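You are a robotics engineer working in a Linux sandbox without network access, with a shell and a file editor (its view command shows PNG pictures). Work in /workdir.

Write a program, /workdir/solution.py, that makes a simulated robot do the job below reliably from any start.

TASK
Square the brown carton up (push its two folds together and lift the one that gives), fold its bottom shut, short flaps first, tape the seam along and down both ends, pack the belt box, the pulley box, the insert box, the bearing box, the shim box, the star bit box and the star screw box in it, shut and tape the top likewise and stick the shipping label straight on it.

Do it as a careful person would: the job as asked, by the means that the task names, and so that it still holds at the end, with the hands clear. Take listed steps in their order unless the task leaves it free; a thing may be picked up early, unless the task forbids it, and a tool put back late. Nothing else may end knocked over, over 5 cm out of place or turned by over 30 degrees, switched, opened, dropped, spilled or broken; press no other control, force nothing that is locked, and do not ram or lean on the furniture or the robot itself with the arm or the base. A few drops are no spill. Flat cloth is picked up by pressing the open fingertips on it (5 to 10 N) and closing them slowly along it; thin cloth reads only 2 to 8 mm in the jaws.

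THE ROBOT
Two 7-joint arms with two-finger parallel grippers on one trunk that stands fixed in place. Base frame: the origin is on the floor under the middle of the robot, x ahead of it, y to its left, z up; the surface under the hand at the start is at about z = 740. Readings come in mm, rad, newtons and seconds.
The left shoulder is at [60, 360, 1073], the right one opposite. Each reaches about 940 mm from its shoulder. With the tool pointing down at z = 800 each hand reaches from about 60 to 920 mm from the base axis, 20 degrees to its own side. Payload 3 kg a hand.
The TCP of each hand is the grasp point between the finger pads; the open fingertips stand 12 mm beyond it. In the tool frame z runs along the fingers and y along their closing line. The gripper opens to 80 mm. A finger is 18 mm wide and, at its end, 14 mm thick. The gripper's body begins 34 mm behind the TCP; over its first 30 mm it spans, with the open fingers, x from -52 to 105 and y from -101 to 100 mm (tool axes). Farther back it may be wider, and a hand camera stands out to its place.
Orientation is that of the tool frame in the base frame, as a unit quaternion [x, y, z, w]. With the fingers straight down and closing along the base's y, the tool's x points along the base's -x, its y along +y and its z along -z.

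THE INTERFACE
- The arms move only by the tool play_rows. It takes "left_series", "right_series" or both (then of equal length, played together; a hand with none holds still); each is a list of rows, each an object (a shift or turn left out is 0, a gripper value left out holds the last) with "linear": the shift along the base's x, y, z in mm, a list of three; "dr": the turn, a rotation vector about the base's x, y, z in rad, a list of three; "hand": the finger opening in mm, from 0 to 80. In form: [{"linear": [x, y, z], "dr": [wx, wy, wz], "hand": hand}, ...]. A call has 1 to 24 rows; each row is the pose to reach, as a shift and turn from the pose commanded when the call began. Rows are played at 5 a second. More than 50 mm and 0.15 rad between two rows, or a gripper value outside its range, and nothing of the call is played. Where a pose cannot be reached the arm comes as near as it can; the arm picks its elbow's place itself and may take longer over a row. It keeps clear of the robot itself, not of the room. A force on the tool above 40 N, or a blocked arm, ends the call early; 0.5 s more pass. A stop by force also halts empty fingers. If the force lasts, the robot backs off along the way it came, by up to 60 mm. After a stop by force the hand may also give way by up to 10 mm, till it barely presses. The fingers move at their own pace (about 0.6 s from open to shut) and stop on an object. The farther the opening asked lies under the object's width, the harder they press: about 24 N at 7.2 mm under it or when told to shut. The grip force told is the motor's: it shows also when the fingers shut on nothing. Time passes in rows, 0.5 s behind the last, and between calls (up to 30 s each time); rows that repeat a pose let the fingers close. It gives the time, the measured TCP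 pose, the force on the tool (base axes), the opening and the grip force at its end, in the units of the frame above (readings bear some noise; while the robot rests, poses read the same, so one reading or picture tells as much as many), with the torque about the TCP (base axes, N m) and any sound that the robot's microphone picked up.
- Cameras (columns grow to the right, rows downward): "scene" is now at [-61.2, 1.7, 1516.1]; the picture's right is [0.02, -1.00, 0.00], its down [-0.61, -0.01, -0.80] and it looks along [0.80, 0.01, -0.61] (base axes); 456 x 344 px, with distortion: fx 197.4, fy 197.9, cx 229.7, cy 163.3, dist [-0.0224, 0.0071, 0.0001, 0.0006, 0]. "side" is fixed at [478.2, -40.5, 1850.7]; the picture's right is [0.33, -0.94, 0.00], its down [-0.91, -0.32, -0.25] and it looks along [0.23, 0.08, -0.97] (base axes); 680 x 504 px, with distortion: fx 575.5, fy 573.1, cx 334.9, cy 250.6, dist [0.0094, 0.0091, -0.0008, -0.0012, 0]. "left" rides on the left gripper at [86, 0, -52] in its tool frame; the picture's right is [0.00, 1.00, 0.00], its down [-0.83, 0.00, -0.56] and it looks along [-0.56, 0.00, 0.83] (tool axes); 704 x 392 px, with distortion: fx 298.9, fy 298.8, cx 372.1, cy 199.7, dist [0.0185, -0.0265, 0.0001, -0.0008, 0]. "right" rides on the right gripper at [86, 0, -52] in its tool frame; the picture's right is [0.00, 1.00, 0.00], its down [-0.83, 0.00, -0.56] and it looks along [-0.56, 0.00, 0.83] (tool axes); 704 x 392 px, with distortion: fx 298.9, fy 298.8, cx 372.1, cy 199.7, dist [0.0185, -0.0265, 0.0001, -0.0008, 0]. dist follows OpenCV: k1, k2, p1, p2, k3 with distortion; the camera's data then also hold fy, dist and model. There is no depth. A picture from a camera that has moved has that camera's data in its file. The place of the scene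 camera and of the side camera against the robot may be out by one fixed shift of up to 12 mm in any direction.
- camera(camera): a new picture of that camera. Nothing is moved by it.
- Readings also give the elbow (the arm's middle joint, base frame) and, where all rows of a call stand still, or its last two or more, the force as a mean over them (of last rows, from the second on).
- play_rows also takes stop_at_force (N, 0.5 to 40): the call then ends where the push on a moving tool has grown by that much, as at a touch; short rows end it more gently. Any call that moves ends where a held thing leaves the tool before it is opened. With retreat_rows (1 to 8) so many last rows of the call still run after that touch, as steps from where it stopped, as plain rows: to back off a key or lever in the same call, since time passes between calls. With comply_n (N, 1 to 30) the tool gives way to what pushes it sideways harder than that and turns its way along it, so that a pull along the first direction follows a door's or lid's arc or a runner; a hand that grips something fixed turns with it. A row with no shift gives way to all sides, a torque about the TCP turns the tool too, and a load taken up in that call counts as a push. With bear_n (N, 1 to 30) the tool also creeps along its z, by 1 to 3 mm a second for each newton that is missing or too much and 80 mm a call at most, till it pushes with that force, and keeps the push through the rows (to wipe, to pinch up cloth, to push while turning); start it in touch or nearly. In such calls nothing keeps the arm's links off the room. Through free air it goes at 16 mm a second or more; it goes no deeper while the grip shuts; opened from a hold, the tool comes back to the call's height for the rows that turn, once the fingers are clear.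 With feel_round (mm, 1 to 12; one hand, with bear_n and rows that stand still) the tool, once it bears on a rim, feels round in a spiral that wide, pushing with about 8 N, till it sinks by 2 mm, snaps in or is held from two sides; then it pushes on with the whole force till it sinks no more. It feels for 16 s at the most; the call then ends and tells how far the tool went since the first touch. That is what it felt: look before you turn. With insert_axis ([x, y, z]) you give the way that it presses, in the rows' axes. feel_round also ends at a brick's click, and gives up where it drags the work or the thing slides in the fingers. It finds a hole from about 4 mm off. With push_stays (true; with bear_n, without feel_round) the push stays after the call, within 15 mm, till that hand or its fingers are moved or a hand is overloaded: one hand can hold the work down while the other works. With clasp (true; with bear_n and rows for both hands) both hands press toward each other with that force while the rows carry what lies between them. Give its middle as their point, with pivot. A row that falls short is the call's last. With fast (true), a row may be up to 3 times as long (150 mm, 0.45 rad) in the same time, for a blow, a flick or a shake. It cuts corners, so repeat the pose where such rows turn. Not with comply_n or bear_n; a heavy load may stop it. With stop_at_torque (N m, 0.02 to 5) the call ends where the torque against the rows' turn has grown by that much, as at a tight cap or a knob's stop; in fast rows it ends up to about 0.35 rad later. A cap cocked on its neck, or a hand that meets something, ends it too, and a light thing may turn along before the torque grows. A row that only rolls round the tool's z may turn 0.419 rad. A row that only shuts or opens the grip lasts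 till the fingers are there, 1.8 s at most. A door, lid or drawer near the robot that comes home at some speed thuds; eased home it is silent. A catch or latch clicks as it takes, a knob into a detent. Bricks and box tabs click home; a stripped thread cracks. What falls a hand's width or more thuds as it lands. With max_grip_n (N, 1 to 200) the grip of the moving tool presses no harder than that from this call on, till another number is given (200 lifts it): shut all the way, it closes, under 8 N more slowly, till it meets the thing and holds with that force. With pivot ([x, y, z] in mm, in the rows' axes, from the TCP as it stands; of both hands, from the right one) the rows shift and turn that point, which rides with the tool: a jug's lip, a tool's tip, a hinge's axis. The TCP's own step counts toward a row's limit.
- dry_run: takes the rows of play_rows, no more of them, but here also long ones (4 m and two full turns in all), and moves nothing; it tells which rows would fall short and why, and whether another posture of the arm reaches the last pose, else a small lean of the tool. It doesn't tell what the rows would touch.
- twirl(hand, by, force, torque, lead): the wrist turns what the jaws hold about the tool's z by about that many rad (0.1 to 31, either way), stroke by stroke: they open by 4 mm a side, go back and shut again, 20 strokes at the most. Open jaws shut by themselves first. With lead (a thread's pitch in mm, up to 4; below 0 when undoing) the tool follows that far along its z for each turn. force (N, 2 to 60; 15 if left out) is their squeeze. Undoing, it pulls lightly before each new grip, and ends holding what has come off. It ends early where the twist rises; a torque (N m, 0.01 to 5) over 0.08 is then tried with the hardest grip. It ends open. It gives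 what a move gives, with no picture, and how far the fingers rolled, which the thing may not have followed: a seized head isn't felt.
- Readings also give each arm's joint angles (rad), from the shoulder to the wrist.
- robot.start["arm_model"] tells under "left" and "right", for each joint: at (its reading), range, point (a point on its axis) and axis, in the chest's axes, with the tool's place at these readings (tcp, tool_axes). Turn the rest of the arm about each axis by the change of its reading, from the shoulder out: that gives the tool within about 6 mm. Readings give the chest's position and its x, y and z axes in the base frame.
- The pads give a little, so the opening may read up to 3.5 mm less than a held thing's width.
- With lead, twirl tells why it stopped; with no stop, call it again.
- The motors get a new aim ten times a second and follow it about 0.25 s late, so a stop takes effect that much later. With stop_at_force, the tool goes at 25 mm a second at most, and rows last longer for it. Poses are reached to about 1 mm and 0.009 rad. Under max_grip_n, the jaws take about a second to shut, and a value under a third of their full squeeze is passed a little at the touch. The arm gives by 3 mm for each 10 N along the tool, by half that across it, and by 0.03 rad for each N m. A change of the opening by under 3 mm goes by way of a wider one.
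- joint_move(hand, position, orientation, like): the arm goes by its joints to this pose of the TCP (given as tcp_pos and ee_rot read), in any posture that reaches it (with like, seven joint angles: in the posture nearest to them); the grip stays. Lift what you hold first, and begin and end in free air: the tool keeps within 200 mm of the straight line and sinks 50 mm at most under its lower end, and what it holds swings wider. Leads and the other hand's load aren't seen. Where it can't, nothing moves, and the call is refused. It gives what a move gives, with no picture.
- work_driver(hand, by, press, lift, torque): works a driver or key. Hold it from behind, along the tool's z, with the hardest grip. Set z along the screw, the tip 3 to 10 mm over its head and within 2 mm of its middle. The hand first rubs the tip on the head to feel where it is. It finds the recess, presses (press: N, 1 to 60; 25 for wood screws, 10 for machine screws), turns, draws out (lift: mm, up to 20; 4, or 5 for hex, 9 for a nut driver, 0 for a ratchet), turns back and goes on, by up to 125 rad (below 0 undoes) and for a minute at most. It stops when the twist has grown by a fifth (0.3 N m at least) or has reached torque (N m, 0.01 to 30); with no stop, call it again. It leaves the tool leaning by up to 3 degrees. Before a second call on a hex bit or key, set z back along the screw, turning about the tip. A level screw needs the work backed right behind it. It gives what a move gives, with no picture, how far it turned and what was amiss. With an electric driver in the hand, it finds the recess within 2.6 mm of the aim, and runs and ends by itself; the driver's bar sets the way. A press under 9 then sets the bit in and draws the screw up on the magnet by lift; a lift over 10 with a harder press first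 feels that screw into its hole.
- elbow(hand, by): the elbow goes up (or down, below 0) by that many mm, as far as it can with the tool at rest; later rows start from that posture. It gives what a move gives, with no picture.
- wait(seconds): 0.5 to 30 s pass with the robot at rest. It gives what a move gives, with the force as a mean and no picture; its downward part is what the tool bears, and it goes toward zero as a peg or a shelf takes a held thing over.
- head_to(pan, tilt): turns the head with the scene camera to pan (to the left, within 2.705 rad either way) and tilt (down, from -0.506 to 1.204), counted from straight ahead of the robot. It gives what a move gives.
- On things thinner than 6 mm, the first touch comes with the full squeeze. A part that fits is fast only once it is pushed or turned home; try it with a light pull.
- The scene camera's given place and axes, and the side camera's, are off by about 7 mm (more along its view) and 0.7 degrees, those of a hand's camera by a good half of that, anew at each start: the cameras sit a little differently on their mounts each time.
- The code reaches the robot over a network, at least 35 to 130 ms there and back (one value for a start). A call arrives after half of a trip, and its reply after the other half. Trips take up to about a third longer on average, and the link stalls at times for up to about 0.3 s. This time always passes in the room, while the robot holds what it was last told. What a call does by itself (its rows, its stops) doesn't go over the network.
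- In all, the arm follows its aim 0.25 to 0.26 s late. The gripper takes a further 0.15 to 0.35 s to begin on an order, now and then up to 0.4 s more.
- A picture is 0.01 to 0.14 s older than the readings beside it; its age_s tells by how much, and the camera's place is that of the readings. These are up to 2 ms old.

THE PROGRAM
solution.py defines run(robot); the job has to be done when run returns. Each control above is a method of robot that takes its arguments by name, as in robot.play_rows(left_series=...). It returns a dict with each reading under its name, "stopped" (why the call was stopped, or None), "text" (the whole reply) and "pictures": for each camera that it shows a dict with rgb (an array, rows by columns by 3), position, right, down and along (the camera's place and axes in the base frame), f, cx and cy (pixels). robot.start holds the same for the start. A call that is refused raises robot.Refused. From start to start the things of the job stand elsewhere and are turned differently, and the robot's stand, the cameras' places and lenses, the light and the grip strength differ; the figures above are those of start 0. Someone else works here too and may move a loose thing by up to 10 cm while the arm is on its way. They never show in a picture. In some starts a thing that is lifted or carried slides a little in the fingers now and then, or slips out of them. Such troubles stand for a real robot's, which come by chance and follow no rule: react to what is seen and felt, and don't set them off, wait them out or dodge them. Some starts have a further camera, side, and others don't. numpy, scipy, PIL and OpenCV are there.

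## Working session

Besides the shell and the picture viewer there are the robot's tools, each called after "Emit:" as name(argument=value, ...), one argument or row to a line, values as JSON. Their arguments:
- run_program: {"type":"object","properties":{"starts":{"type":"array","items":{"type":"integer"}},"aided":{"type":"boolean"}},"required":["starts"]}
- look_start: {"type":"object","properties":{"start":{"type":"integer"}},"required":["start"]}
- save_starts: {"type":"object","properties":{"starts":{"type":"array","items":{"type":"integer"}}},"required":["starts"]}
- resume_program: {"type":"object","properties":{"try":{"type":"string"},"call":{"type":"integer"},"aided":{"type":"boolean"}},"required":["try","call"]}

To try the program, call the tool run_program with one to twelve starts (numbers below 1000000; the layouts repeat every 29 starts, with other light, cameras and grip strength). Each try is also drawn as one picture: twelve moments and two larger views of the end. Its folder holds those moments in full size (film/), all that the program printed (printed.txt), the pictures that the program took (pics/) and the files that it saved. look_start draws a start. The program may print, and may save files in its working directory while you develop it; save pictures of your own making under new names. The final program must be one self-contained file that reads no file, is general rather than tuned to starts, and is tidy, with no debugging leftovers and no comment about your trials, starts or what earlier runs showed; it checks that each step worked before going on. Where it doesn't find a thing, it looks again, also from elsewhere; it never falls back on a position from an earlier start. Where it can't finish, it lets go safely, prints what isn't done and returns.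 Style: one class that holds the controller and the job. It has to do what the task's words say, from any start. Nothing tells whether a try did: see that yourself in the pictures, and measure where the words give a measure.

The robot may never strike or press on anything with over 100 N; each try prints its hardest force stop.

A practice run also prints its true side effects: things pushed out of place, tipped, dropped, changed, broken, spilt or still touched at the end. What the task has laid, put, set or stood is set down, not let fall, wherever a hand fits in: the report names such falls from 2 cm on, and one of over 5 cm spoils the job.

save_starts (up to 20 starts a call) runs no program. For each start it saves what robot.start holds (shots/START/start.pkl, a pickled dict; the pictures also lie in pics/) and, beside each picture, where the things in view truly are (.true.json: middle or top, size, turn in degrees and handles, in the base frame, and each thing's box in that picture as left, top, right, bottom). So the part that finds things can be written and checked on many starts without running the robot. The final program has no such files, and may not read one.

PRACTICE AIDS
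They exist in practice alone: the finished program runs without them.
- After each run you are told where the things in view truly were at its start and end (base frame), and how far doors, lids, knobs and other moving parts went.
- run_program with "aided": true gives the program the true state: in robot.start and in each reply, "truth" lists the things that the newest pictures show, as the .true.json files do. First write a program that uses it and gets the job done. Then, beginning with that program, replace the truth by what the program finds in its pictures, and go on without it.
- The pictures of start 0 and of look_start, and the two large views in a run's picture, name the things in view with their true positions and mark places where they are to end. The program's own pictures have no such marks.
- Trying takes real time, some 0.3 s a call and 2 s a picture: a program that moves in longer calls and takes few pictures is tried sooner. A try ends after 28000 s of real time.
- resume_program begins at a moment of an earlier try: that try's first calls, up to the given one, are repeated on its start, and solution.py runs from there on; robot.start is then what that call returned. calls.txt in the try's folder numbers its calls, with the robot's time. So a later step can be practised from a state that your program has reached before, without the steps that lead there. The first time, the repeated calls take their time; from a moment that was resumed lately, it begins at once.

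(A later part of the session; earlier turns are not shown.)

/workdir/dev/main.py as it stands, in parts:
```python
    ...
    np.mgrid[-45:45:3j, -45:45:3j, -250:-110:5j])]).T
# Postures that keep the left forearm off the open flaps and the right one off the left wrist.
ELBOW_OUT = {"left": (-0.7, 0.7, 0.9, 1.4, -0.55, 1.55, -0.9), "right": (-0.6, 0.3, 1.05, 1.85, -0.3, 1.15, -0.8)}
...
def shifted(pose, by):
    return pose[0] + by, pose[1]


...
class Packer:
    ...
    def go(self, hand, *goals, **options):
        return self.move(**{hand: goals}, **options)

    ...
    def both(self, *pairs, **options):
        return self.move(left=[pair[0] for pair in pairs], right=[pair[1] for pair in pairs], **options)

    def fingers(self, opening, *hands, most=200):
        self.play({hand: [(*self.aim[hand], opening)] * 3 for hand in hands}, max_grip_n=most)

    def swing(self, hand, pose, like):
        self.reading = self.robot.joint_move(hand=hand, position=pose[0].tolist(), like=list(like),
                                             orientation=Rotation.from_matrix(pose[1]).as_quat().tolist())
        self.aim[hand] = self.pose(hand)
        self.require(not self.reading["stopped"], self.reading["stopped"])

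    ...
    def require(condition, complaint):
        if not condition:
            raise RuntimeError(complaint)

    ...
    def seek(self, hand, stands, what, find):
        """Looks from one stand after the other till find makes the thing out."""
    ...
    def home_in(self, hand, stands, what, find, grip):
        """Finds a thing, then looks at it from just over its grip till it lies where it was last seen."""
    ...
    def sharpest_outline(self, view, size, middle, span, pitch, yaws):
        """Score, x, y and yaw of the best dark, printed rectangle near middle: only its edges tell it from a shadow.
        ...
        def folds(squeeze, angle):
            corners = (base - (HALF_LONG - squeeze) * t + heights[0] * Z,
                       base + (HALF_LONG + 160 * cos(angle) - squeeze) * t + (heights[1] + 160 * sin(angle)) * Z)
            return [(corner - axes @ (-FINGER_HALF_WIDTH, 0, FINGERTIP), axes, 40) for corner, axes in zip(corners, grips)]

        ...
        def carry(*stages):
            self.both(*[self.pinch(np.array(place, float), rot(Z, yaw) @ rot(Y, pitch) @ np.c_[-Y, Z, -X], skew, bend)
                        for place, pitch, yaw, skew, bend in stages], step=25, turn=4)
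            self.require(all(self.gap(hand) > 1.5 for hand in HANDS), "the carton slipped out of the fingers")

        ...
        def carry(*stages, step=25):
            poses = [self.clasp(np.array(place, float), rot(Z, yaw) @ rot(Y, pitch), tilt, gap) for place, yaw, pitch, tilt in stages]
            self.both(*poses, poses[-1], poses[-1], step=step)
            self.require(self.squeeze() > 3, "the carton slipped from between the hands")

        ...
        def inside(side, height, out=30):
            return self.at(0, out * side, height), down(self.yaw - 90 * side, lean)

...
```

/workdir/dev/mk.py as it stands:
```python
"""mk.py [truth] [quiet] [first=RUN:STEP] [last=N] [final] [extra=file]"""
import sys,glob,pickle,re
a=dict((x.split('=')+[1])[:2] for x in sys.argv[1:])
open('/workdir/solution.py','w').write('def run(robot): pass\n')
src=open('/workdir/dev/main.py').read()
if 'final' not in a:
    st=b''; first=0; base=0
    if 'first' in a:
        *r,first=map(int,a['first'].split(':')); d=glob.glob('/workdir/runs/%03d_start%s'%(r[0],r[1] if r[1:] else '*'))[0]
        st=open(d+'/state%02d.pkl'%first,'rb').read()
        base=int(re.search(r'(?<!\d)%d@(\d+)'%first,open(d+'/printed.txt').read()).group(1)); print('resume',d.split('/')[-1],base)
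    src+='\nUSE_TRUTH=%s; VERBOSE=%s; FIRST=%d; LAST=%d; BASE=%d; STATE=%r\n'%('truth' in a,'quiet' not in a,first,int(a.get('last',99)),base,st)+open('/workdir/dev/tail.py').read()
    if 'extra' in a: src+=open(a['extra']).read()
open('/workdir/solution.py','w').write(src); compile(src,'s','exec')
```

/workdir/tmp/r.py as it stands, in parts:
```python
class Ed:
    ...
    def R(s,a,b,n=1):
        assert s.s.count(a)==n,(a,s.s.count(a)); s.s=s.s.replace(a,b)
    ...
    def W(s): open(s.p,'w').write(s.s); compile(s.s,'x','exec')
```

```bash
cd /workdir; cp dev/main.py dev/main_113.py; sed -n 398,925p dev/main.py
```

```text
    # ----- vision -----

    def look(self, hand):
        """A hand camera's picture, undistorted and white-balanced on the table, with the fingers masked."""
        self.wait()
        picture = self.robot.camera(camera=hand)["pictures"][hand]
        return self.develop(picture, hand, self.pose(hand), self.gap(hand))

    def develop(self, picture, hand, pose, gap):
        lens = np.array([[picture["f"], 0, picture["cx"]], [0, picture.get("fy", picture["f"]), picture["cy"]], [0, 0, 1]])
        bend = np.array(picture.get("dist", np.zeros(5)), float)
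        rgb = cv2.undistort(picture["rgb"].astype(np.float32), lens, bend)
        view = {"hand": HANDS.index(hand), "origin": np.array(picture["position"]), "lens": lens,
                "axes": np.c_[picture["right"], picture["down"], picture["along"]]}
        fingers = [np.r_[cuboid(*pose, (-11, 11), side * (gap / 2 + np.array([-2, 17])), (-10, 13)),
                         cuboid(*pose, (-13, 13), side * (gap / 2 + np.array([-2, 32])), (-40, -22))] for side in (1, -1)]
        hidden = silhouette(self.project(view, np.array(fingers)), rgb.shape[:2]) | (rgb.max(axis=2) < 1)
        view["free"] = cv2.erode(1 - hidden.astype(np.float32), np.ones((9, 9)), borderValue=0)
        spots = self.project(view, np.mgrid[570:930:10, -500:560:10, TABLE:TABLE + 1].reshape(3, 1, -1).transpose(1, 2, 0))
        seen = sample(rgb, spots)[0][sample(view["free"], spots)[0] > 0.99] + 1
        chroma = np.log(seen / seen[:, 1:2])
        white = self.white.get(hand, np.full(3, 128.0))
        grey = np.abs(chroma - np.log(white / white[1])).max(axis=1) < (0.06 if hand in self.white else 0.2)
        if grey.sum() > 20:
            self.white[hand] = np.median(seen[grey], axis=0)
        view["rgb"] = cv2.GaussianBlur(rgb, (0, 0), 0.6) / self.white.get(hand, white).astype(np.float32)
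        view["hsv"] = cv2.cvtColor(view["rgb"], cv2.COLOR_RGB2HSV)
        view["hsv"][..., 0] = wrap(view["hsv"][..., 0], 120)
        return view

    def camera_pose(self, view, mounts=None):
        mount = (self.mounts if mounts is None else mounts)[view["hand"]]
        return view["origin"] + view["axes"] @ mount[:3], view["axes"] @ Rotation.from_rotvec(np.radians(mount[3:])).as_matrix()

    def project(self, view, points, mounts=None):
        origin, axes = self.camera_pose(view, mounts)
        local = (points - origin) @ axes
        return local[..., :2] / np.maximum(local[..., 2:], 10) * np.diag(view["lens"])[:2] + view["lens"][:2, 2]

    def on_level(self, view, pixels, height):
        origin, axes = self.camera_pose(view)
        rays = np.c_[pixels, np.ones(len(pixels))] @ np.linalg.inv(view["lens"]).T @ axes.T
        return origin + rays * (height - origin[2]) / np.minimum(rays[:, 2:], -0.05)

    def search(self, views, maps, shape, starts, steps):
        """Shifts a model's values, in ever smaller steps, till its silhouettes cover most of its colour."""
        gains = [((likeness - 0.5) * view["free"])[::2, ::2] for view, likeness in zip(views, maps)]

        def score(trial):
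            bodies = shape(trial)
            return sum(cv2.sumElems(gain * silhouette(self.project(view, bodies) / 2, gain.shape))[0]
                       for view, gain in zip(views, gains))

        def climb(values):
            best = score(values)
            for scale in (1, 0.5, 0.25, 0.125):
                changes = [sign * scale * change for change in np.diag(steps) if change.any() for sign in (1, -1)]
                for _ in range(8):
                    start = best
                    for change in changes:
                        result = score(values + change)
                        if result > best + 1:
                            values, best = values + change, result
                    if best == start:
                        break
            return values

        return max(map(climb, np.array(starts, float)), key=score)

    def fit(self, views, maps, shape, values, spread, calibrate=False):
        """Fits a model's silhouettes to the edges of its colour; gives its values and the share of edge that matches.

        With calibrate, the seats of the cameras on the hands are fitted along with it."""
        count = len(values)
        guess = np.r_[values, self.mounts.ravel()]
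        spread = np.r_[spread, np.tile([3, 3, 5, 0.4, 0.4, 0.4], 2) * calibrate]
        basis = np.diag(spread)[spread > 0]
        state = np.zeros(len(basis))

        def outlines(trial):
            full = guess + trial @ basis
            bodies = shape(full[:count])
            return [self.project(view, bodies, full[count:].reshape(2, 6)) for view in views]

        def misses(trial):
            parts = []
            for outline, mark in zip(outlines(trial), marks):
                if mark:
                    ends, shares, normals, targets, _ = mark
                    first, last = outline.reshape(-1, 2)[ends.T]
                    parts.append(np.sum((first + shares * (last - first) - targets) * normals, axis=1))
            return np.concatenate(parts)

        for reach in (10, 6, 4, 3, 3):
            marks = [edge_marks(*each, reach) for each in zip(views, maps, outlines(state))]
            if not any(marks):
                return np.array(values, float), 0.0
            clear = np.concatenate([mark[4] for mark in marks if mark])
            miss = misses(state)
            slopes = np.array([(misses(state + nudge) - miss) / 0.01 for nudge in 0.01 * np.eye(len(state))]).T
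            change = np.zeros(len(state))
            for _ in range(5):
                weighted = slopes.T * clear / (1 + ((miss + slopes @ change) / (0.25 * reach)) ** 2) / 4
                change = -np.linalg.solve(weighted @ slopes + np.eye(len(state)), weighted @ miss + state)
            state += change
        full = guess + state @ basis
        self.mounts = full[count:].reshape(2, 6)
        return full[:count], np.sum(clear & (np.abs(misses(state)) < 2)) / max(len(clear), 25)

    def patches(self, view, likeness, height):
        """x, y, yaw, length and width of each patch of a colour over the table, taken to lie at this height."""
        mask = cv2.morphologyEx((likeness * view["free"] > 0.5).astype(np.uint8), cv2.MORPH_OPEN, np.ones((3, 3)))
        for contour in cv2.findContours(mask, cv2.RETR_EXTERNAL, cv2.CHAIN_APPROX_SIMPLE)[0]:
            (x, y), sides, yaw = cv2.minAreaRect(self.on_level(view, contour[:, 0], height)[:, :2].astype(np.float32))
            if 450 < x < 1120 and abs(y) < 650:
                yield x, y, yaw + 90 * (sides[0] < sides[1]), max(sides), min(sides)

    def spot(self, view, colour, shape, height, size, turns):
        """x, y, yaw and match of the best fit of a model to the patches of its colour that measure about size, or None."""
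        likeness = colour_map(view, colour)
        best, needed = None, 0.6
        for x, y, yaw, *sides in self.patches(view, likeness, height):
            if 530 < x < 1000 and all(0.6 * due < side < due + 50 for side, due in zip(sides, size)):
                values = self.search([view], [likeness], shape, [(x, y, yaw + turn) for turn in turns], (8, 8, 16))
                values, match = self.fit([view], [likeness], shape, values, (10, 10, 10))
                if match > needed:
                    best, needed = np.r_[values, match], match
        return best

    def seek(self, hand, stands, what, find):
        """Looks from one stand after the other till find makes the thing out."""
        for stand in stands:
            self.go(hand, stand)
            found = find(self.look(hand))
            if found is not None:
                return found
        raise RuntimeError("the %s was not found" % what)

    def survey(self, hand, stands):
        """Views of the table from these stands, with the standing carton masked."""
        carton, views = self.standing_shape(np.r_[self.centre[:2], self.yaw, 90, self.flaps, 0]), []
        for stand in stands:
            self.go(hand, stand)
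            view = self.look(hand)
            view["free"] *= 1 - cv2.dilate(silhouette(self.project(view, carton), view["free"].shape), np.ones((9, 9)))
            views.append(view)
        return views

    def home_in(self, hand, stands, what, find, grip):
        """Finds a thing, then looks at it from just over its grip till it lies where it was last seen."""
        place = self.seek(hand, stands, what, find)
        for _ in range(4):
            self.go(hand, (*shifted(grip(place), 130 * Z), 80))
            before, place = place, self.seek(hand, [shifted(grip(place), height * Z) for height in (60, 130)] + stands, what, find)
            if np.linalg.norm(place[:2] - before[:2]) < 12 and abs(wrap(place[2] - before[2], 0, 90)) < 10:
                return place
            self.rise(hand, height=900)
        raise RuntimeError("the %s does not lie still" % what)

    def match_lying(self, views, calibrate=False):
        maps = [colour_map(view, "card") for view in views]
        if self.lying is None:
            grid = np.mgrid[400:1000:5, -500:600:5, TABLE + 10:TABLE + 11][..., 0].transpose(1, 2, 0)
            votes = sum(sample((likeness - 0.5) * view["free"], self.project(view, grid)) for view, likeness in zip(views, maps))
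            mask = cv2.morphologyEx((votes > 0).astype(np.uint8), cv2.MORPH_OPEN, np.ones((13, 13)))
            contours = cv2.findContours(mask, cv2.RETR_EXTERNAL, cv2.CHAIN_APPROX_NONE)[0]
            self.require(contours, "the flat carton was not found")
            outline = max(contours, key=cv2.contourArea)[:, 0]
            (x, y), sides, yaw = cv2.minAreaRect(grid[outline[:, 1], outline[:, 0], :2].astype(np.float32))
            yaw = wrap(yaw if sides[0] > sides[1] else yaw + 90, -90, 180)
            self.lying = np.array([x - HALF_SHORT * cos(yaw), y - HALF_SHORT * sin(yaw), yaw, 2])
        values = self.search(views, maps, lying_shape, [self.lying], (24, 24, 8, 0 if calibrate else 8))
        self.lying, match = self.fit(views, maps, lying_shape, values, (10, 10, 5, 0.3 if calibrate else 5), calibrate)
        return match

    def standing_shape(self, values):
        centre = np.array([values[0], values[1], self.hinge - HALF_WALL + values[8]])
        return carton_shape(centre, rot(Z, values[2]), values[3], values[4:8], 0 if self.hinge == HINGE_INVERTED else 90)

    def match_standing(self, views):
        maps = [colour_map(view, "card") for view in views]
        values = np.r_[self.centre[:2], self.yaw, 90, self.flaps, 0]
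        values = self.search(views, maps, self.standing_shape, [values], (24, 24, 8, 0, 0, 0, 0, 0, 0))
        values = self.search(views, maps, self.standing_shape, [values], (8, 8, 4, 4, 32, 32, 32, 32, 0))
        values, match = self.fit(views, maps, self.standing_shape, values, (10, 10, 5, 3, 10, 10, 10, 10, 2))
        if match > 0.45:
            self.set_carton(*values[:3])
            self.flaps = values[4:8]
        return match

    def find_gun(self, view):
        place = self.spot(view, "red", gun_shape, 780, (130, 24), (0, 180))
        return place if place is not None and abs(wrap(place[2])) < 75 else None

    def find_fallen_gun(self, views):
        """The values of fallen_gun_shape that fit these views, or None."""
        reds = [colour_map(view, "red") for view in views]
        maps = [np.maximum(red, colour_map(view, "card")) for view, red in zip(views, reds)]
        handles = [patch for view, red in zip(views, reds) for patch in self.patches(view, red, 780)
                   if patch[1] < 50 and 60 < patch[3] < 190 and 15 < patch[4] < 0.5 * patch[3]]
        if not handles:
            return None
        x, y, yaw, *_ = min(handles, key=lambda patch: abs(patch[3] - 135))
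        starts = [(x, y, 770, yaw + turn, pitch, roll) for turn in (0, 180) for pitch, roll in ((0, 0), (0, 90), (0, 180), (-26, 270))]
        values = self.search(views, maps, fallen_gun_shape, starts, (16, 16, 8, 8, 4, 0))
        values, match = self.fit(views, maps, fallen_gun_shape, values, (10, 10, 10, 5, 5, 10))
        return values if match > 0.3 else None

    def find_label(self, view, height):
        return self.spot(view, "white", lambda values: block_shape(values, *LABEL_SIZE, (height,)), height, LABEL_SIZE, (0,))

    def find_box(self, view, colour, size):
        top = TABLE + size[2]
        if colour == "black":
            _, x, y, yaw = self.sharpest_outline(view, size, np.array([750, 300, top]), 300, 2, range(0, 180, 5))
            score, *place = self.sharpest_outline(view, size, np.array([x, y, top]), size[0] // 2 + 8, 0.5, yaw + np.arange(-5, 6))
            return np.r_[place, score] if score > 0.7 else None
        heights, gains = ((top,), (1, 1.25, 1.55) if self.attempt else (1,)) if colour == "white" else ((TABLE, top), (1,))
        places = [self.spot({**view, "hsv": view["hsv"] * np.float32((1, 1, gain))}, colour,
                            lambda values: block_shape(values, *size[:2], heights), np.mean(heights), size[:2], (0, 45, 90))
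                  for gain in gains]
        return max((place for place in places if place is not None), key=lambda place: place[3], default=None)

    def find_fallen_box(self, views, colour, size):
        """Length, width and height of a box as it lies, on whichever face, and its place or None."""
        length, width, height = size
        fits = {}
        for lying in (size, (length, height, width), (width, height, length)):
            places = [self.find_box(view, colour, lying) for view in views]
            fits[lying] = [place for place in places if place is not None]
        backing = [(sum(other[3] for other in places if np.linalg.norm(other[:2] - place[:2]) < 9), lying, place)
                   for lying, places in fits.items() for place in places]
        support, lying, place = max(backing, key=lambda each: each[0], default=(0, size, None))
        return lying, place if support > 0.85 else None

    def shows_in_carton(self, colour):
        mouth = cuboid(self.centre, rot(Z, self.yaw), (-HALF_LONG, HALF_LONG), (-HALF_SHORT, HALF_SHORT), (self.hinge,))[None]
        return sum(np.sum((colour_map(view, colour) * view["free"] > 0.5) * silhouette(self.project(view, mouth), view["free"].shape))
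                   for view in self.watch()) > 300

    def sharpest_outline(self, view, size, middle, span, pitch, yaws):
        """Score, x, y and yaw of the best dark, printed rectangle near middle: only its edges tell it from a shadow.

        After a mishap the box may lie with its print down."""
        layers = np.dstack([np.log(view["hsv"][..., 2] + 0.1), colour_map(view, "black"), view["free"]])
        grid = np.mgrid[-span:span + pitch:pitch, -span:span + pitch:pitch, 0:1][..., 0].transpose(1, 2, 0)
        length, width, stroke = (int(side / pitch) for side in (*size[:2], 7))
        best, plainest = (0, 0, 0, 0), 0.95 if self.attempt else 0
        for yaw in yaws:
            points = middle + grid @ rot(Z, yaw).T
< truncated lines 251-257 >
... // 2, axis) + np.roll(edge, -(across // 2), axis)
            darkness, lettering = (cv2.blur(layer * free, (width, length)) for layer in (dark, printed > plain + 0.25))
            score = (outline / 4) ** 2 * np.minimum(darkness / 0.65, 1) * np.clip(lettering / 0.12, plainest, 1) * (points[..., 0] > 540)
            peak = np.unravel_index(np.argmax(score), score.shape)
            best = max(best, (score[peak], *points[peak][:2], yaw))
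        return best

    # ----- squaring the carton up -----

    def calibrate(self):
        """Finds the flat carton and, from how it looks from several sides, how the cameras sit on the hands."""
        self.rise(*HANDS, height=1040)
        views = []
        for left, right in (((540, 130, 0), (620, -330, 45)), ((700, 230, -90), (700, -170, 90)),
                            ((740, 170, -170), (640, -250, 90)), ((620, 350, -90), (540, -40, 0)),
                            ((620, 350, -90), (740, -90, 170))):
            self.both([(np.array([x, y, 1020.0]), down(yaw), 80) for x, y, yaw in (left, right)])
            views += [self.look(hand) for hand, stand in zip(HANDS, (left, right)) if abs(stand[1]) < 240]
        self.both([(np.array([640.0, 250 * side, 1020]), down(-90 * side)) for side in (1, -1)])
        self.lying, self.mounts = None, np.zeros((2, 6))
        self.require(self.match_lying(views, calibrate=True) > 0.55, "the flat carton was not made out")

    def watch_lying(self):
        for back in (0, 60):
            centre = lying_frame(*self.lying)[0]
            self.both([(np.array([centre[0] - back, centre[1] + (170 + back) * side, 1000 + back]), down(-90 * side), 80)
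                       for side in (1, -1)])
            if self.match_lying([self.look(hand) for hand in HANDS]) > 0.5:
                return
        self.lying = None
        raise RuntimeError("the lying carton was not made out")

    def drag(self):
        """Slides the flat carton under two fingertips to where its flaps overhang the table's edge."""
        def tips(x, y, yaw, left_height, right_height):
            t = rot(Z, yaw) @ X
            return ((np.array([x, y, left_height]) - 70 * t, down(yaw), 0),
                    (np.array([x, y, right_height]) + 230 * t, down(yaw + 180), 0))

        for _ in range(4):
            self.watch_lying()
            start = self.lying[:3]
            if np.all(np.abs(start - SQUARING_SPOT) < (8, 12, 3)):
                return
            self.both(tips(*start, 850, 850), tips(*start, 775, 775))
            for hand in HANDS:
                self.require(self.go(hand, shifted(self.aim[hand], -25 * Z), step=3, touch=5), "no carton under the finger")
            heights = [self.aim[hand][0][2] - 2.5 for hand in HANDS]
            self.both(*[tips(*start + share * (SQUARING_SPOT - start), *heights) for share in np.linspace(0, 1, 6)], step=15)
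            self.rise(*HANDS, height=850)
            self.lying[:3] = SQUARING_SPOT
        raise RuntimeError("the flat carton does not slide to the table's edge")

    def lift_fold(self):
        """Pushes the two folds together and lifts the right one till the carton stays ajar."""
        x, y, yaw, skew = *self.lying[:3], max(self.lying[3] - 2.5, 2)
        base, t = np.array([x, y, TABLE]), rot(Z, yaw) @ X
        grips, heights = (down(yaw, -6), down(yaw + 180, -10)), np.array([2.6, 2.2])

        def folds(squeeze, angle):
            corners = (base - (HALF_LONG - squeeze) * t + heights[0] * Z,
                       base + (HALF_LONG + 160 * cos(angle) - squeeze) * t + (heights[1] + 160 * sin(angle)) * Z)
            return [(corner - axes @ (-FINGER_HALF_WIDTH, 0, FINGERTIP), axes, 40) for corner, axes in zip(corners, grips)]

        wide = folds(-9, skew)
        self.both(*[[(*shifted(pose, height * Z), 40) for pose in wide] for height in (100, 30)])
        self.require(not self.both([shifted(pose, 4 * Z) for pose in wide], step=8, touch=6), "the fingers met something")
        self.both(wide, wide, wide, step=1)
        heights += [pose[0][2] - self.pose(hand)[0][2] for pose, hand in zip(wide, HANDS)]
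        squeeze = 8.0
        for _ in range(4):
            self.both(*[folds(squeeze, skew)] * 3, step=2)
            push = (self.force("right") - self.force("left")) @ t / 2
            squeeze += np.clip((27 - push) / 2.2, -6, 6)
        self.require(push > 18, "the folds were not between the fingers")
        self.both(*[folds(squeeze * share, angle) for angle, share in
                    ((5, 1), (10, 1), (15, 1), (20, 0.9), (30, 0.7), (40, 0.55), (50, 0.45), (55, 0.4)) if angle > skew], step=3)
        self.wait(2)
        self.both(*[folds(squeeze * share, angle) for angle, share in ((45, 0.3), (35, 0.1), (30, -0.5), (28, -1.3))], step=3)
        self.rise(*HANDS, height=900)
        self.lying[3] = 16

    def open_carton(self):
        if self.lying is None:
            self.calibrate()
        self.drag()
        if self.lying[3] < 11:
            self.lift_fold()
            self.watch_lying()
        self.require(self.lying[3] >= 11, "the fold did not rise")

    @staticmethod
    def pinch(centre, axes, skew, bend=0.0):
        """Poses in which the hands hold the two short bottom flaps, bent out by bend."""
        t, s, up = axes.T
        side, out = t * cos(skew) + s * sin(skew), s * cos(skew) - t * sin(skew)
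        poses = []
        for sign in (1, -1):
            inward = -up * cos(bend) - sign * out * sin(bend)
            position = centre + sign * (45 * side - HALF_LONG * t + BOARD / 2 * out) + (HALF_WALL - 3.5) * up - 62 * inward
            poses.append((position, frame(inward * cos(15) + sign * side * sin(15), side)))
        return poses

    def stand_carton(self):
        """Takes the carton by its short flaps, bends its corners past square so that it stays so, and stands it bottom up."""
        if self.attempt:
            self.open_carton()
        centre, axes = lying_frame(*self.lying)
        grip = self.pinch(centre, axes, self.lying[3])
        self.both([(np.array([450.0, 300 * side, 980]), self.aim[hand][1], 18) for hand, side in zip(HANDS, (1, -1))])
        self.swing("left", shifted(backed(grip[0], 50), (-10, 60, 80)), (1.16, 0.79, -0.19, 2.53, -2.37, 1.67, -1.08))
        self.swing("right", shifted(backed(grip[1], 50), (-10, -60, 80)), (0.96, 0.75, -0.05, 2.5, -2.48, 1.56, 1.38))
        self.both([backed(pose, 50) for pose in grip])
        self.require(not self.both(grip, touch=5), "the fingers did not pass over the flaps")
        self.fingers(0, *HANDS)
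        self.require(all(1.5 < self.gap(hand) < 6 for hand in HANDS), "the flaps are not in the fingers")
        self.held = HANDS, []

        def carry(*stages):
            self.both(*[self.pinch(np.array(place, float), rot(Z, yaw) @ rot(Y, pitch) @ np.c_[-Y, Z, -X], skew, bend)
                        for place, pitch, yaw, skew, bend in stages], step=25, turn=4)
            self.require(all(self.gap(hand) > 1.5 for hand in HANDS), "the carton slipped out of the fingers")

        carry(*[((606, 20, height), 0, 0, skew, bend) for skew, height, bend in
                ((25, 790, 0), (40, 820, 5), (60, 845, 10), (90, 850, 10), (110, 850, 5), (137, 850, 0)) if skew > self.lying[3]])
        self.wait(20)
        carry(((606, 20, 850), 0, 0, 110, 5), *[((606 + 0.6 * pitch, 20, 860 + 0.5 * pitch), pitch, 0, 90, 2) for pitch in range(0, 91, 15)])
        carry(((645, 10, 900), 90, 30, 90, 2), ((653, -21, 890), 90, 66, 90, 2), ((653, -21, 880), 90, 66, 90, 2))
        self.both([shifted(self.aim[hand], -20 * Z) for hand in HANDS], touch=3)
        self.fingers(30, *HANDS)
        self.held = None
        self.both([shifted(self.aim[hand], (-10, 0, 60)) for hand in HANDS], step=15)
        self.both(*[((np.array([600.0, 220, 1080]), down(-114)), (np.array([680.0, -200, 1080]), down(yaw))) for yaw in (170, 66)])
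        self.set_carton(653, -21, -24)
        self.watch()

    # ----- flaps -----

    def set_carton(self, x, y, yaw):
        self.centre, self.yaw = np.array([x, y, 0.0]), yaw
        self.t, self.s, _ = rot(Z, yaw).T

    def at(self, along, across, height):
        return self.centre + along * self.t + across * self.s + height * Z

    def watch(self):
        """Measures the standing carton and its flaps from both sides."""
        for along, across in ((0, 155), (-60, 220)):
            self.both([(self.at(along, across * side, self.hinge + 225), down(self.yaw - 90 * side), 80) for side in (1, -1)])
            views = [self.look(hand) for hand in HANDS]
            if self.match_standing(views) > 0.45:
                return views
        raise RuntimeError("the standing carton was not made out")

    def on_flap(self, flap, angle, radius, dip, inside=False):
        """The pose of shut fingers that hold a flap at this angle from its outer face, or from its inner one."""
        inward = (self.t, -self.t, -self.s, self.s)[flap]
        half, height = (HALF_LONG, self.hinge - 3.5) if flap < 2 else (HALF_SHORT, self.hinge)
        hinge = self.at(0, 0, height) - half * inward
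        push, angle = (-inward, -angle) if inside else (inward, angle)
        along, back = push * sin(angle) + Z * cos(angle), Z * sin(angle) - push * cos(angle)
        finger, flank = push * cos(dip) - Z * sin(dip), push * sin(dip) + Z * cos(dip)
        board = 0 if inside else BOARD
        if not inside and dip > 90 + angle:
            tip = hinge + FLAP * along + board * back - FINGER_HALF_WIDTH * flank + (FLAP - radius) * finger
        else:
            tip = hinge + radius * along + board * back + FINGER_HALF_WIDTH * flank * np.clip((angle - dip) / 20, -1, 1)
        return tip - FINGERTIP * finger, frame(finger, -inward), 0

    def over_ends(self):
        """Where the hands pass between the carton's sides and its ends."""
        return ((self.at(-110, 120, self.hinge + 160), down(self.yaw - 45), 0),
                (self.at(90, -120, self.hinge + 160), down(self.yaw + 135), 0))

    def spread_long_flaps(self, limit, seconds):
        def flaps(*angles):
            return [self.on_flap(flap, angle, 62, 90, inside=True) for flap, angle in zip((2, 3), angles)]

        start = np.maximum(self.flaps[2:], 0) + 8
        left, right = flaps(*start)
        self.both(((*shifted(left, 80 * Z + 40 * self.s), 0), (*shifted(right, 80 * Z - 40 * self.s), 0)),
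                  (shifted(left, 40 * Z), shifted(right, 40 * Z)))
        self.require(not self.both((left, right), touch=4), "the fingers did not get inside the long flaps")
        self.both(*[flaps(*angles) for angles in np.linspace(start, (-limit, -limit), 8)], step=8)
        self.wait(seconds)
        self.both(*[flaps(back - limit, back - limit) for back in (20, 40, 50)], step=15)
        self.rise(*HANDS, height=self.hinge + 150)
        self.flaps[2:] = -0.5 * limit

    def spread_short_flaps(self):
        def flaps(near, far):
            apart = np.interp(near, (-15, 5), (0, 20)) * self.s
            return ((*shifted(self.on_flap(0, near, 62, np.interp(near, (-40, 8), (90, 96)), inside=True), apart), 0),
                    (*shifted(self.on_flap(1, far, 62, np.interp(far, (-40, 12), (76, 92)), inside=True), -apart), 0))

        start = flaps(*np.maximum(self.flaps[:2], 0) + 12)
        self.swing("right", self.aim["right"], ELBOW_OUT["right"])
        self.both(self.over_ends(), [shifted(pose, 50 * Z) for pose in start])
        self.require(not self.both(start, touch=4), "the fingers did not get inside the short flaps")
        self.both(*[flaps(-near, -far) for near, far in
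                    ((0, 0), (15, 14), (30, 24), (45, 30), (60, 34), (75, 37), (90, 39), (100, 40))], step=8)
        self.wait(10)
        self.both(flaps(-80, -25), flaps(-60, -10), flaps(-45, 0), step=15)
        self.both([shifted(self.aim[hand], 80 * Z) for hand in HANDS], self.over_ends())
        self.flaps[:2] = -59, -19

    def fold_short_flaps(self):
        def flaps(near, far):
            return (self.on_flap(0, near, 58, np.interp(near, (-75, -20, 20, 100), (62, 72, 82, 70))),
                    self.on_flap(1, far, 58, np.interp(far, (-30, 0, 100), (104, 96, 70))))

        start = np.minimum(self.flaps[:2], 0) - (16, 11)
        near, far = flaps(*start)
        self.swing("right", self.aim["right"], ELBOW_OUT["right"])
        self.both(self.over_ends(), (backed(near, 90), shifted(far, 60 * Z)), (near, far))
        self.both(*[flaps(*angles) for angles in np.linspace(start, (100, 100), 12)], step=8)
        self.wait(10)
        self.both(*[flaps(angle, angle) for angle in (80, 60, 40, 30)], step=15)
        self.both([shifted(self.aim[hand], 70 * Z) for hand in HANDS], self.over_ends())
        self.flaps[:2] = 55

    def fold_long_flaps(self):
        """The right hand keeps the short flaps down till the left flap lies on them; then both are creased."""
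        def flap(index, angle):
            return self.on_flap(index, angle, np.interp(angle, (0, 60, 95), (58, 46, 41)),
                                np.interp(angle, (-40, 0, 20, 40, 75), (66, 72, 70, 64, 58)))

        def fold(hand, index, end):
            start = min(self.flaps[index], 0) - 20
            self.go(hand, (*backed(flap(index, start), 105), 0), flap(index, start))
            self.go(hand, *[flap(index, angle) for angle in np.linspace(start, end, 9)], step=8)

        def keeper(height):
            return self.at(0, -50, self.hinge + height), down(self.yaw + 90), 80

        self.both(((self.at(0, 260, self.hinge + 150), down(self.yaw - 90), 0), keeper(130)))
        self.go("right", keeper(70))
        self.go("right", keeper(6), step=8)
        fold("left", 2, 88)
        self.go("left", flap(2, 75))
        self.go("right", keeper(120))
        fold("right", 3, 75)
        self.both((flap(2, 95), flap(3, 95)), step=8)
        self.wait(10)
        self.both(*[(flap(2, angle), flap(3, angle)) for angle in (70, 45, 25)], step=20)
        self.both([shifted(self.aim[hand], (-20, 60 * side, 100)) for hand, side in zip(HANDS, (1, -1))])
        self.flaps[:] = 80, 80, 50, 50

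    def shut_short_flaps(self):
        self.watch()
        if max(self.flaps[2:]) > -8:
            self.spread_long_flaps(45, 0.5)
            self.watch()
        self.fold_short_flaps()
        self.watch()
        self.require(min(self.flaps[:2]) > 20, "a short flap did not stay folded")

    def shut_long_flaps(self):
        self.fold_long_flaps()
        self.watch()
        self.require(min(self.flaps) > 20, "a flap did not stay folded")

    def open_top(self):
        """Bends the top flaps outward, so that the hand can reach in."""
        self.watch()
        if self.flaps[0] > -35:
            self.spread_short_flaps()
            self.watch()
        if max(self.flaps[2:]) > -35:
            self.spread_long_flaps(90, 8)
            self.watch()
        self.require(max(self.flaps[[0, 2, 3]]) < -30, "the top flaps did not stay open")
```

```bash
cd /workdir; sed -n 1060,1147p dev/main.py; echo ......; sed -n 1160,1205p dev/main.py; echo ......; sed -n 1346,1420p dev/main.py; awk 'length>130' dev/main.py | wc -l;  awk 'length>120' dev/main.py | wc -l; cat tmp/r.py
```

```text
        position = self.at(spot[0], 0, self.face + spot[1]) - self.gun_length * axis + 37 * side
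        return position, np.c_[-axis, side, np.cross(side, axis)] @ self.gun_seat.T

    def lead_roller(self, *stages):
        """Leads the roller through stages of (spot, lean) and gives the force on it."""
        poses = [self.gun_pose(*stage) for stage in stages]
        self.go("right", *poses, *poses[-1:] * 3, step=6, turn=4)
        return (self.force("right") - self.gun_load) @ np.c_[self.t, Z]

    def roll(self, spot, facing, force):
        """Rolls on to spot, where the carton faces that way, and corrects the path till the roller bears with this force.

        The gun points at the carton, so that the force does not prise the fingers open."""
        normal = np.array([cos(facing), sin(facing)])
        self.roller = spot, facing
        for _ in range(10):
            felt = self.lead_roller((spot + self.roller_shift - 0.42 * force * normal, 170 - facing))
            excess = felt @ normal - force
            if -0.25 * force < excess < 0.6 * force:
                return
            self.roller_shift += normal * np.clip(0.4 * excess, -3, 4)
            self.require(np.abs(self.roller_shift).max() < 15, "the roller lost the carton")

    def fingertips(self, along, across, push, tilt):
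        """Poses over a spot of the shut face, by height, in which the hand leans away from push."""
        finger = push * sin(tilt) - Z * cos(tilt)
        return lambda height: (self.at(along, across, self.face + height) - FINGERTIP * finger, frame(finger, -push))

    def start_tape(self):
        """Presses the tape's end on the far wall and rolls it up over the edge."""
        self.go("right", shifted(self.gun_pose((170, -50), 72), -110 * self.s), self.gun_pose((160, -37), 77),
                self.gun_pose((142, -37), 77), step=25)
        self.measure_gun()
        self.wait(2)
        self.gun_load, self.roller = self.force("right"), ((126, -37), 0)
        self.taping = self.parted = False
        along, seated = 134.0, self.gap("right")
        while not self.taping and along > 100 and self.gap("right") < seated + 3:
            along -= 1.5
            self.require(self.lead_roller(((along, -37), 77))[0] < 12, "the gun met something at the far end")
        self.lead_roller(*[((along - inward, height), lean) for inward, height, lean in
                           ((1, -28, 69), (2, -18, 62), (3, -3, 60), (5, 7, 62), (10, 14, 70), (17, 15, 80))])
        self.require(self.taping, "the tape did not stick to the far end")
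        return along - 17

    def tape_seam(self):
        """Draws tape up the far end, along the seam and down the near end while the left hand keeps the flaps flat."""
        seam = self.fingertips(-20, 0, self.t, 30)
        self.go("left", (*seam(105), 70), seam(55))
        self.go("left", seam(12), (*seam(9), 30), seam(0), step=6)
        self.press("left", 15)
        self.gun_length, self.roller_shift = 179.0, np.zeros(2)
        edge = self.start_tape()
        for along in (edge, edge - 20, 55):
            self.roll((along, 13), 90, 10)
        self.measure_gun()
        self.roll((55, 13), 90, 10)

        side = self.fingertips(0, 64, -self.s, 35)
        self.go("left", seam(30), shifted(seam(55), 100 * self.s - 40 * self.t), (*shifted(side(50), 56 * self.s), 80), side(20))
        self.go("left", side(-1), step=5)
        self.press("left", 15)
        for along, force in ((10, 11), (-40, 11), (-80, 11), (-97, 8)):
            self.roll((along, 13), 90, force)
        self.gun_length, self.roller_shift = self.gun_length + self.roller_shift[1], np.array([-5.0, 0.0])
        self.lead_roller(((-122, 10), 80), ((-131, 6), 35), ((-135, -11), -10))
        for height in (-11, -11, -26, -42):
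            self.roll((-125.5, height), 180, 8)
        self.require(not self.parted, "the tape parted on the way")
        self.cut_tape()

    def cut_tape(self):
        """Tips the blade into the tape where the roller stands, and takes both hands off the carton."""
        if not self.roller:
            return
        (spot, facing), self.roller = self.roller, None
        spot, normal = spot + self.roller_shift, np.array([cos(facing), sin(facing)])
        if facing == 180:
            self.lead_roller(*[(spot - 2 * normal, lean) for lean in range(-2, 39, 8)])
            for lean, depth in ((44, 3), (50, 4), (55, 4), (58, 6), (61, 9), (63, 11)):
                if self.taping:
                    self.lead_roller((spot - depth * normal, lean))
        self.taped = self.parted and facing == 180
        self.go("right", shifted(self.aim["right"], 45 * np.c_[self.t, Z] @ normal), step=6)
        self.go("left", shifted(self.aim["left"], (0, 40, 60)), shifted(self.aim["left"], (0, 80, 160)))
        along, height = spot[0] + 45 * normal[0], 35 if self.taped else 110
        self.go("right", self.gun_pose((along, height), 65), shifted(self.gun_pose((max(along, 0), height), 55), -170 * self.s))
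        self.taping = False
......

    # ----- turning over -----

    def clasp(self, centre, axes, tilt, gap):
        """Poses in which the open fingertips of both hands lie on the long walls."""
        _, s, up = axes.T
        poses = []
        for out in (s, -s):
            finger, flank = -out * cos(tilt) - up * sin(tilt), up * cos(tilt) - out * sin(tilt)
            tip = centre + out * (HALF_SHORT + BOARD + gap) + FINGER_HALF_WIDTH * np.sign(tilt) * (up - flank)
            poses.append((tip - FINGERTIP * finger, frame(finger, -flank), 80))
        return poses

    def squeeze(self):
        line = self.pose("left")[0] - self.pose("right")[0]
        return (self.force("left") - self.force("right")) @ line / np.linalg.norm(line) / 2

    def turn_over(self):
        self.watch()
        centre, axes = self.at(0, 0, self.face - 75), rot(Z, self.yaw)
        wide = self.clasp(centre, axes, 35, 30)
        self.both([shifted(pose, 130 * Z) for pose in wide], wide)
        for gap in range(2, -13, -2):
            self.both(*[self.clasp(centre, axes, 35, gap)] * 3, step=8)
            if self.squeeze() > 8:
                break
        self.require(self.squeeze() > 8, "the carton is not between the hands")
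        self.held = HANDS, []

        def carry(*stages, step=25):
            poses = [self.clasp(np.array(place, float), rot(Z, yaw) @ rot(Y, pitch), tilt, gap) for place, yaw, pitch, tilt in stages]
            self.both(*poses, poses[-1], poses[-1], step=step)
            self.require(self.squeeze() > 3, "the carton slipped from between the hands")

        carry((centre + 30 * Z, self.yaw, 0, 35), ((650, -10, 930), -12, 0, 18), ((610, 0, 950), 0, 0, 0))
        carry(*[((610, 0, 950), 0, pitch, 0) for pitch in (45, 90, 135, 180)])
        carry(((650, -10, 900), -10, 180, -12), ((660, -10, 830), -17, 180, -20))
        carry(((660, -10, TABLE + 75), -17, 180, -20), step=4)
        self.set_carton(660, -10, -17)
        self.both([shifted(self.aim[hand], 25 * side * self.s) for hand, side in zip(HANDS, (1, -1))], step=8)
        self.held = None
        self.both([shifted(self.aim[hand], (-40, 60 * side, 200)) for hand, side in zip(HANDS, (1, -1))],
                  *[self.clasp(np.array([610.0, 0, 1050]), rot(Y, pitch), 0, 90) for pitch in (135, 45, 0)])
        self.hinge, self.face, self.flaps = HINGE_UPRIGHT, FACE_UPRIGHT, np.zeros(4)
        self.watch()

......
    # ----- label -----

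    def take_label(self):
        """Pinches the end of the label that overhangs its feeder and draws it off.

        The hand backs off as it shuts, so that the lower finger lifts the end instead of pushing it along."""
        stands = [(np.array(place, float), down(yaw, 20), 62) for place, yaw in
                  (((760, -350, 1030), 90), ((680, -400, 1030), 0), ((640, -300, 1100), 0))]
        x, y, yaw, _ = self.seek("right", stands, "shipping label", lambda view: self.find_label(view, LABEL_HEIGHT))
        self.require(y < -250, "the label is not on its feeder")
        ahead = rot(Z, wrap(yaw, 0, 180)) @ X
        finger = ahead * cos(42) - Z * sin(42)

        def pinch(share, back=0, height=0):
            lead = share * (8 * ahead - 6 * Z) - back * ahead + height * Z
            return np.array([x, y, LABEL_HEIGHT + 1]) - 19 * ahead - 33 * finger + lead, frame(finger, np.cross(ahead, Z))

        self.swing("right", pinch(1, 80, 170), (-1.05, 0.8, 1.0, 2.0, -2.25, 0.4, 0.1))
        self.go("right", pinch(1, 70, 60))
        self.require(self.reach("right", pinch(1, 40)) and self.reach("right", pinch(1)), "the fingers did not get to the label")
        for share, opening in ((1, 54), (0.75, 40), (0.5, 27), (0.25, 14), (0, 6)):
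            self.go("right", (*pinch(share), opening))
        self.fingers(0, "right")
        self.require(self.gap("right") < 1, "the label is wedged between the fingers")
        self.go("right", pinch(0, 50, 85), step=8)
        self.go("right", (np.array([660.0, -250, 1000]), pinch(0)[1]))

    def press_label(self, along, across):
        """Sets the shut fingertips of the left hand down on the label."""
        tips = self.fingertips(along, across, -self.t * cos(30) - self.s * sin(30), 15)
        self.go("left", (*tips(40), 0), tips(15))
        self.require(self.go("left", tips(-12), step=3, touch=3), "no carton under the label")
        self.press("left", 12)

    def lay_label(self):
        """Lays the label along the right flap. The left hand pins its far end while the right one peels off its glue."""
        finger = self.t * cos(30) - Z * sin(30)

        def laying(height):
            return self.at(15 - np.sqrt(76 ** 2 - height ** 2), -38, self.face + height) - 33 * finger, frame(finger, -self.s)

        self.go("right", shifted(laying(54), 50 * Z), laying(54), step=25)
        self.go("right", *[laying(height) for height in (45, 35, 25, 15)], step=4)
        self.go("left", (self.at(45, 60, self.face + 130), down(self.yaw - 150, -15), 0))
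        self.press_label(2, -38)
        self.fingers(16, "right")
        self.go("right", shifted(self.aim["right"], -45 * self.t + 10 * Z), step=3)
        self.go("right", shifted(self.aim["right"], -20 * self.t - 100 * self.s + 80 * Z), (np.array([600.0, -330, 1050]), laying(0)[1]))
        self.go("left", shifted(self.aim["left"], 40 * Z))
        self.park("right")

    def label_on_carton(self):
        """Place and turn of the label in the carton's axes, or None."""
        for view in self.watch():
            place = self.find_label(view, self.face)
            if place is not None:
                along, across, _ = (np.r_[place[:2], 0] - self.centre) @ rot(Z, self.yaw)
                if abs(along) < HALF_LONG and abs(across) < HALF_SHORT:
                    return along, across, wrap(place[2] - self.yaw, 0, 180)
        return None

    def stick_label(self):
        place = self.label_on_carton() if self.attempt else None
        if place is None:
            self.take_label()
            self.lay_label()
            place = -36, -38, 0
        for along in (38, 0, -38):
            self.press_label(place[0] + along, place[1])
            self.go("left", shifted(self.aim["left"], 30 * Z))
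        self.rise("left", height=1000)
        place = self.label_on_carton()
        self.require(place and abs(place[2]) < 8, "the label does not lie straight on the carton")

    # ----- the job -----
17
67
class Ed:
    def __init__(s,p='/workdir/dev/main.py'): s.p=p; s.s=open(p).read()
    def R(s,a,b,n=1):
        assert s.s.count(a)==n,(a,s.s.count(a)); s.s=s.s.replace(a,b)
    def B(s,a,b,new):
        i=s.s.index(a); j=s.s.index(b,i); s.s=s.s[:i]+new+s.s[j:]
    def W(s): open(s.p,'w').write(s.s); compile(s.s,'x','exec')
```

```bash
cd /workdir; awk 'length>126 {print FILENAME":"NR": "length" "$0}' dev/main.py | cut -d: -f2-
```

```text
250: 128                 legs.append((hand, start, goal[0] - start[0], Rotation.from_matrix(goal[1] @ start[1].T).as_rotvec(), goal[2:]))
251: 135             count = int(np.ceil(max(max(np.linalg.norm(leg[2]) / step, np.degrees(np.linalg.norm(leg[3])) / turn, 1) for leg in legs)))
254: 135                     rows[hand].append((start[0] + share * shift, Rotation.from_rotvec(share * swing).as_matrix() @ start[1], *opening))
320: 129             self.swing(hand, (np.array([560.0, 330 * SIDES[hand], TRAVEL]), down(-40 * SIDES[hand])), (0, -0.2, 0, 2.3, 0, 1, 0))
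337: 145         forearm = wrist + np.linspace(0, 0.4, 6)[:, None, None] * arm + ((0, -125, -38), (0, -60, -65), (0, 0, -80), (0, 60, -65), (0, 125, -38))
430: 128         return view["origin"] + view["axes"] @ mount[:3], view["axes"] @ Rotation.from_rotvec(np.radians(mount[3:])).as_matrix()
551: 131             before, place = place, self.seek(hand, [shifted(grip(place), height * Z) for height in (60, 130)] + stands, what, find)
561: 129             votes = sum(sample((likeness - 0.5) * view["free"], self.project(view, grid)) for view, likeness in zip(views, maps))
601: 135         starts = [(x, y, 770, yaw + turn, pitch, roll) for turn in (0, 180) for pitch, roll in ((0, 0), (0, 90), (0, 180), (-26, 270))]
613: 131             score, *place = self.sharpest_outline(view, size, np.array([x, y, top]), size[0] // 2 + 8, 0.5, yaw + np.arange(-5, 6))
635: 134         return sum(np.sum((colour_map(view, colour) * view["free"] > 0.5) * silhouette(self.project(view, mouth), view["free"].shape))
656: 137             score = (outline / 4) ** 2 * np.minimum(darkness / 0.65, 1) * np.clip(lettering / 0.12, plainest, 1) * (points[..., 0] > 540)
730: 129                     ((5, 1), (10, 1), (15, 1), (20, 0.9), (30, 0.7), (40, 0.55), (50, 0.45), (55, 0.4)) if angle > skew], step=3)
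778: 130                 ((25, 790, 0), (40, 820, 5), (60, 845, 10), (90, 850, 10), (110, 850, 5), (137, 850, 0)) if skew > self.lying[3]])
780: 141         carry(((606, 20, 850), 0, 0, 110, 5), *[((606 + 0.6 * pitch, 20, 860 + 0.5 * pitch), pitch, 0, 90, 2) for pitch in range(0, 91, 15)])
786: 131         self.both(*[((np.array([600.0, 220, 1080]), down(-114)), (np.array([680.0, -200, 1080]), down(yaw))) for yaw in (170, 66)])
975: 131         return next((grip for grip in grips if self.has_room("right", grip) and self.has_room("right", shifted(grip, lift))), None)
1026: 143         self.go("right", *[(grip[0] + 175 * (1 - cos(angle)) * ahead + 300 * sin(angle) * Z, grip[1]) for angle in range(15, 91, 15)], step=20)
1045: 127         self.require(len(stats) > 1 and stats[1:, cv2.CC_STAT_AREA].max() > 10000, "the gun's handle is not before the camera")
1119: 129         self.go("left", seam(30), shifted(seam(55), 100 * self.s - 40 * self.t), (*shifted(side(50), 56 * self.s), 80), side(20))
1146: 128         self.go("right", self.gun_pose((along, height), 65), shifted(self.gun_pose((max(along, 0), height), 55), -170 * self.s))
1190: 134             poses = [self.clasp(np.array(place, float), rot(Z, yaw) @ rot(Y, pitch), tilt, gap) for place, yaw, pitch, tilt in stages]
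1209: 128         """The grips on a box that keep the hand off the carton, easiest first: pose, tilt and the width between the fingers."""
1254: 142             others = [cv2.convexHull(block_shape(at, *sides[:2], (0,))[0, :, :2].astype(np.float32)) for at, sides in found if at is not None]
1277: 151                     and all(cv2.pointPolygonTest(other, tuple(place[:2] + share * way[:2]), True) < -20 for other in others for share in (0.3, 0.6, 1))
1296: 130         place = self.home_in("left", stands, name, lambda view: self.find_box(view, colour, size), lambda place: choose(place)[0])
1328: 129                 (beside, down(self.yaw - 45 - 45 * first, lean)), (beside, inside(first, 0)[1]), inside(first, 950, 240 * first))
1335: 142                 self.require(self.go("left", inside(side, TABLE + over_base - 8), step=3, touch=2), "the %s found nothing to stand on" % name)
1365: 129         self.require(self.reach("right", pinch(1, 40)) and self.reach("right", pinch(1)), "the fingers did not get to the label")
1393: 137         self.go("right", shifted(self.aim["right"], -20 * self.t - 100 * self.s + 80 * Z), (np.array([600.0, -330, 1050]), laying(0)[1]))
```

```bash
cd /workdir; cat > tmp/e.py <<'E'
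import ast
p='/workdir/dev/main.py'; src=open(p).read(); L=src.split('\n')
# line -> (text that starts the second line, text whose end gives the indent)
cuts={250:('Rotation.from_matrix','legs.append(('),251:('for leg in legs','np.ceil(max('),254:('Rotation.from_rotvec','.append(('),
320:('(0, -0.2','self.swing('),430:None,551:('what, find)','self.seek('),561:('for view, like','sum('),601:('for turn in','starts = ['),
613:('size[0] // 2','sharpest_outline('),635:('* silhouette','np.sum('),730:None,778:None,780:('*[((606','carry('),786:('for yaw in','self.both(*['),
975:('if self.has_room','next(('),1026:('for angle in','"right", *['),1045:('"the gun','self.require('),1119:('(*shifted(side(50)','self.go('),
1146:('shifted(self.gun','self.go('),1190:('for place, yaw','poses = ['),1254:('for at, sides','others = ['),1277:('for other in','and all('),
1296:('lambda place','home_in('),1328:('inside(first, 950','                '),1335:('"the %s found','self.require('),1365:('"the fingers','self.require('),
1393:('(np.array([600','self.go(')}
for n in sorted(cuts,reverse=True):
    if not cuts[n]: continue
    l=L[n-1]; a,b=cuts[n]; i=l.index(a); k=l.index(b)+len(b)
    L[n-1:n]=[l[:i].rstrip(),' '*k+l[i:]]
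s='\n'.join(L)
assert ast.dump(ast.parse(s))==ast.dump(ast.parse(src)); open(p,'w').write(s)
from r import Ed
e=Ed()
e.R('''        forearm = wrist + np.linspace(0, 0.4, 6)[:, None, None] * arm + ((0, -125, -38), (0, -60, -65), (0, 0, -80), (0, 60, -65), (0, 125, -38))
''','''        forearm = wrist + np.linspace(0, 0.4, 6)[:, None, None] * arm + FOREARM_UNDERSIDE
''')
e.R('''# Postures that keep''','''FOREARM_UNDERSIDE = ((0, -125, -38), (0, -60, -65), (0, 0, -80), (0, 60, -65), (0, 125, -38))
# Postures that keep''')
e.R('''        return view["origin"] + view["axes"] @ mount[:3], view["axes"] @ Rotation.from_rotvec(np.radians(mount[3:])).as_matrix()
''','''        turn = Rotation.from_rotvec(np.radians(mount[3:])).as_matrix()
        return view["origin"] + view["axes"] @ mount[:3], view["axes"] @ turn
''')
e.R('''            score = (outline / 4) ** 2 * np.minimum(darkness / 0.65, 1) * np.clip(lettering / 0.12, plainest, 1) * (points[..., 0] > 540)
''','''            score = (outline / 4) ** 2 * np.minimum(darkness / 0.65, 1) * np.clip(lettering / 0.12, plainest, 1)
            score = score * (points[..., 0] > 540)
''')
e.R('''        self.both(*[folds(squeeze * share, angle) for angle, share in
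                    ((5, 1), (10, 1), (15, 1), (20, 0.9), (30, 0.7), (40, 0.55), (50, 0.45), (55, 0.4)) if angle > skew], step=3)
''','''        stages = (5, 1), (10, 1), (15, 1), (20, 0.9), (30, 0.7), (40, 0.55), (50, 0.45), (55, 0.4)
        self.both(*[folds(squeeze * share, angle) for angle, share in stages if angle > skew], step=3)
''')
e.R('''        carry(*[((606, 20, height), 0, 0, skew, bend) for skew, height, bend in
                ((25, 790, 0), (40, 820, 5), (60, 845, 10), (90, 850, 10), (110, 850, 5), (137, 850, 0)) if skew > self.lying[3]])
''','''        opening = (25, 790, 0), (40, 820, 5), (60, 845, 10), (90, 850, 10), (110, 850, 5), (137, 850, 0)
        carry(*[((606, 20, height), 0, 0, skew, bend) for skew, height, bend in opening if skew > self.lying[3]])
''')
e.R('''The grips on a box that keep the hand off the carton, easiest first: pose, tilt and the width between the fingers.''','''The grips on a box that keep the hand off the carton, easiest first: pose, tilt and width between the fingers.''')
e.W()
E
PYTHONPATH=tmp python3 tmp/e.py; awk 'length>126' dev/main.py | wc -l; python3 -m pyflakes dev/main.py 2>&1 | head; python3 dev/mk.py quiet; cp dev/main.py dev/main_114.py
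```

```text
0
python3.13: No module named pyflakes
```

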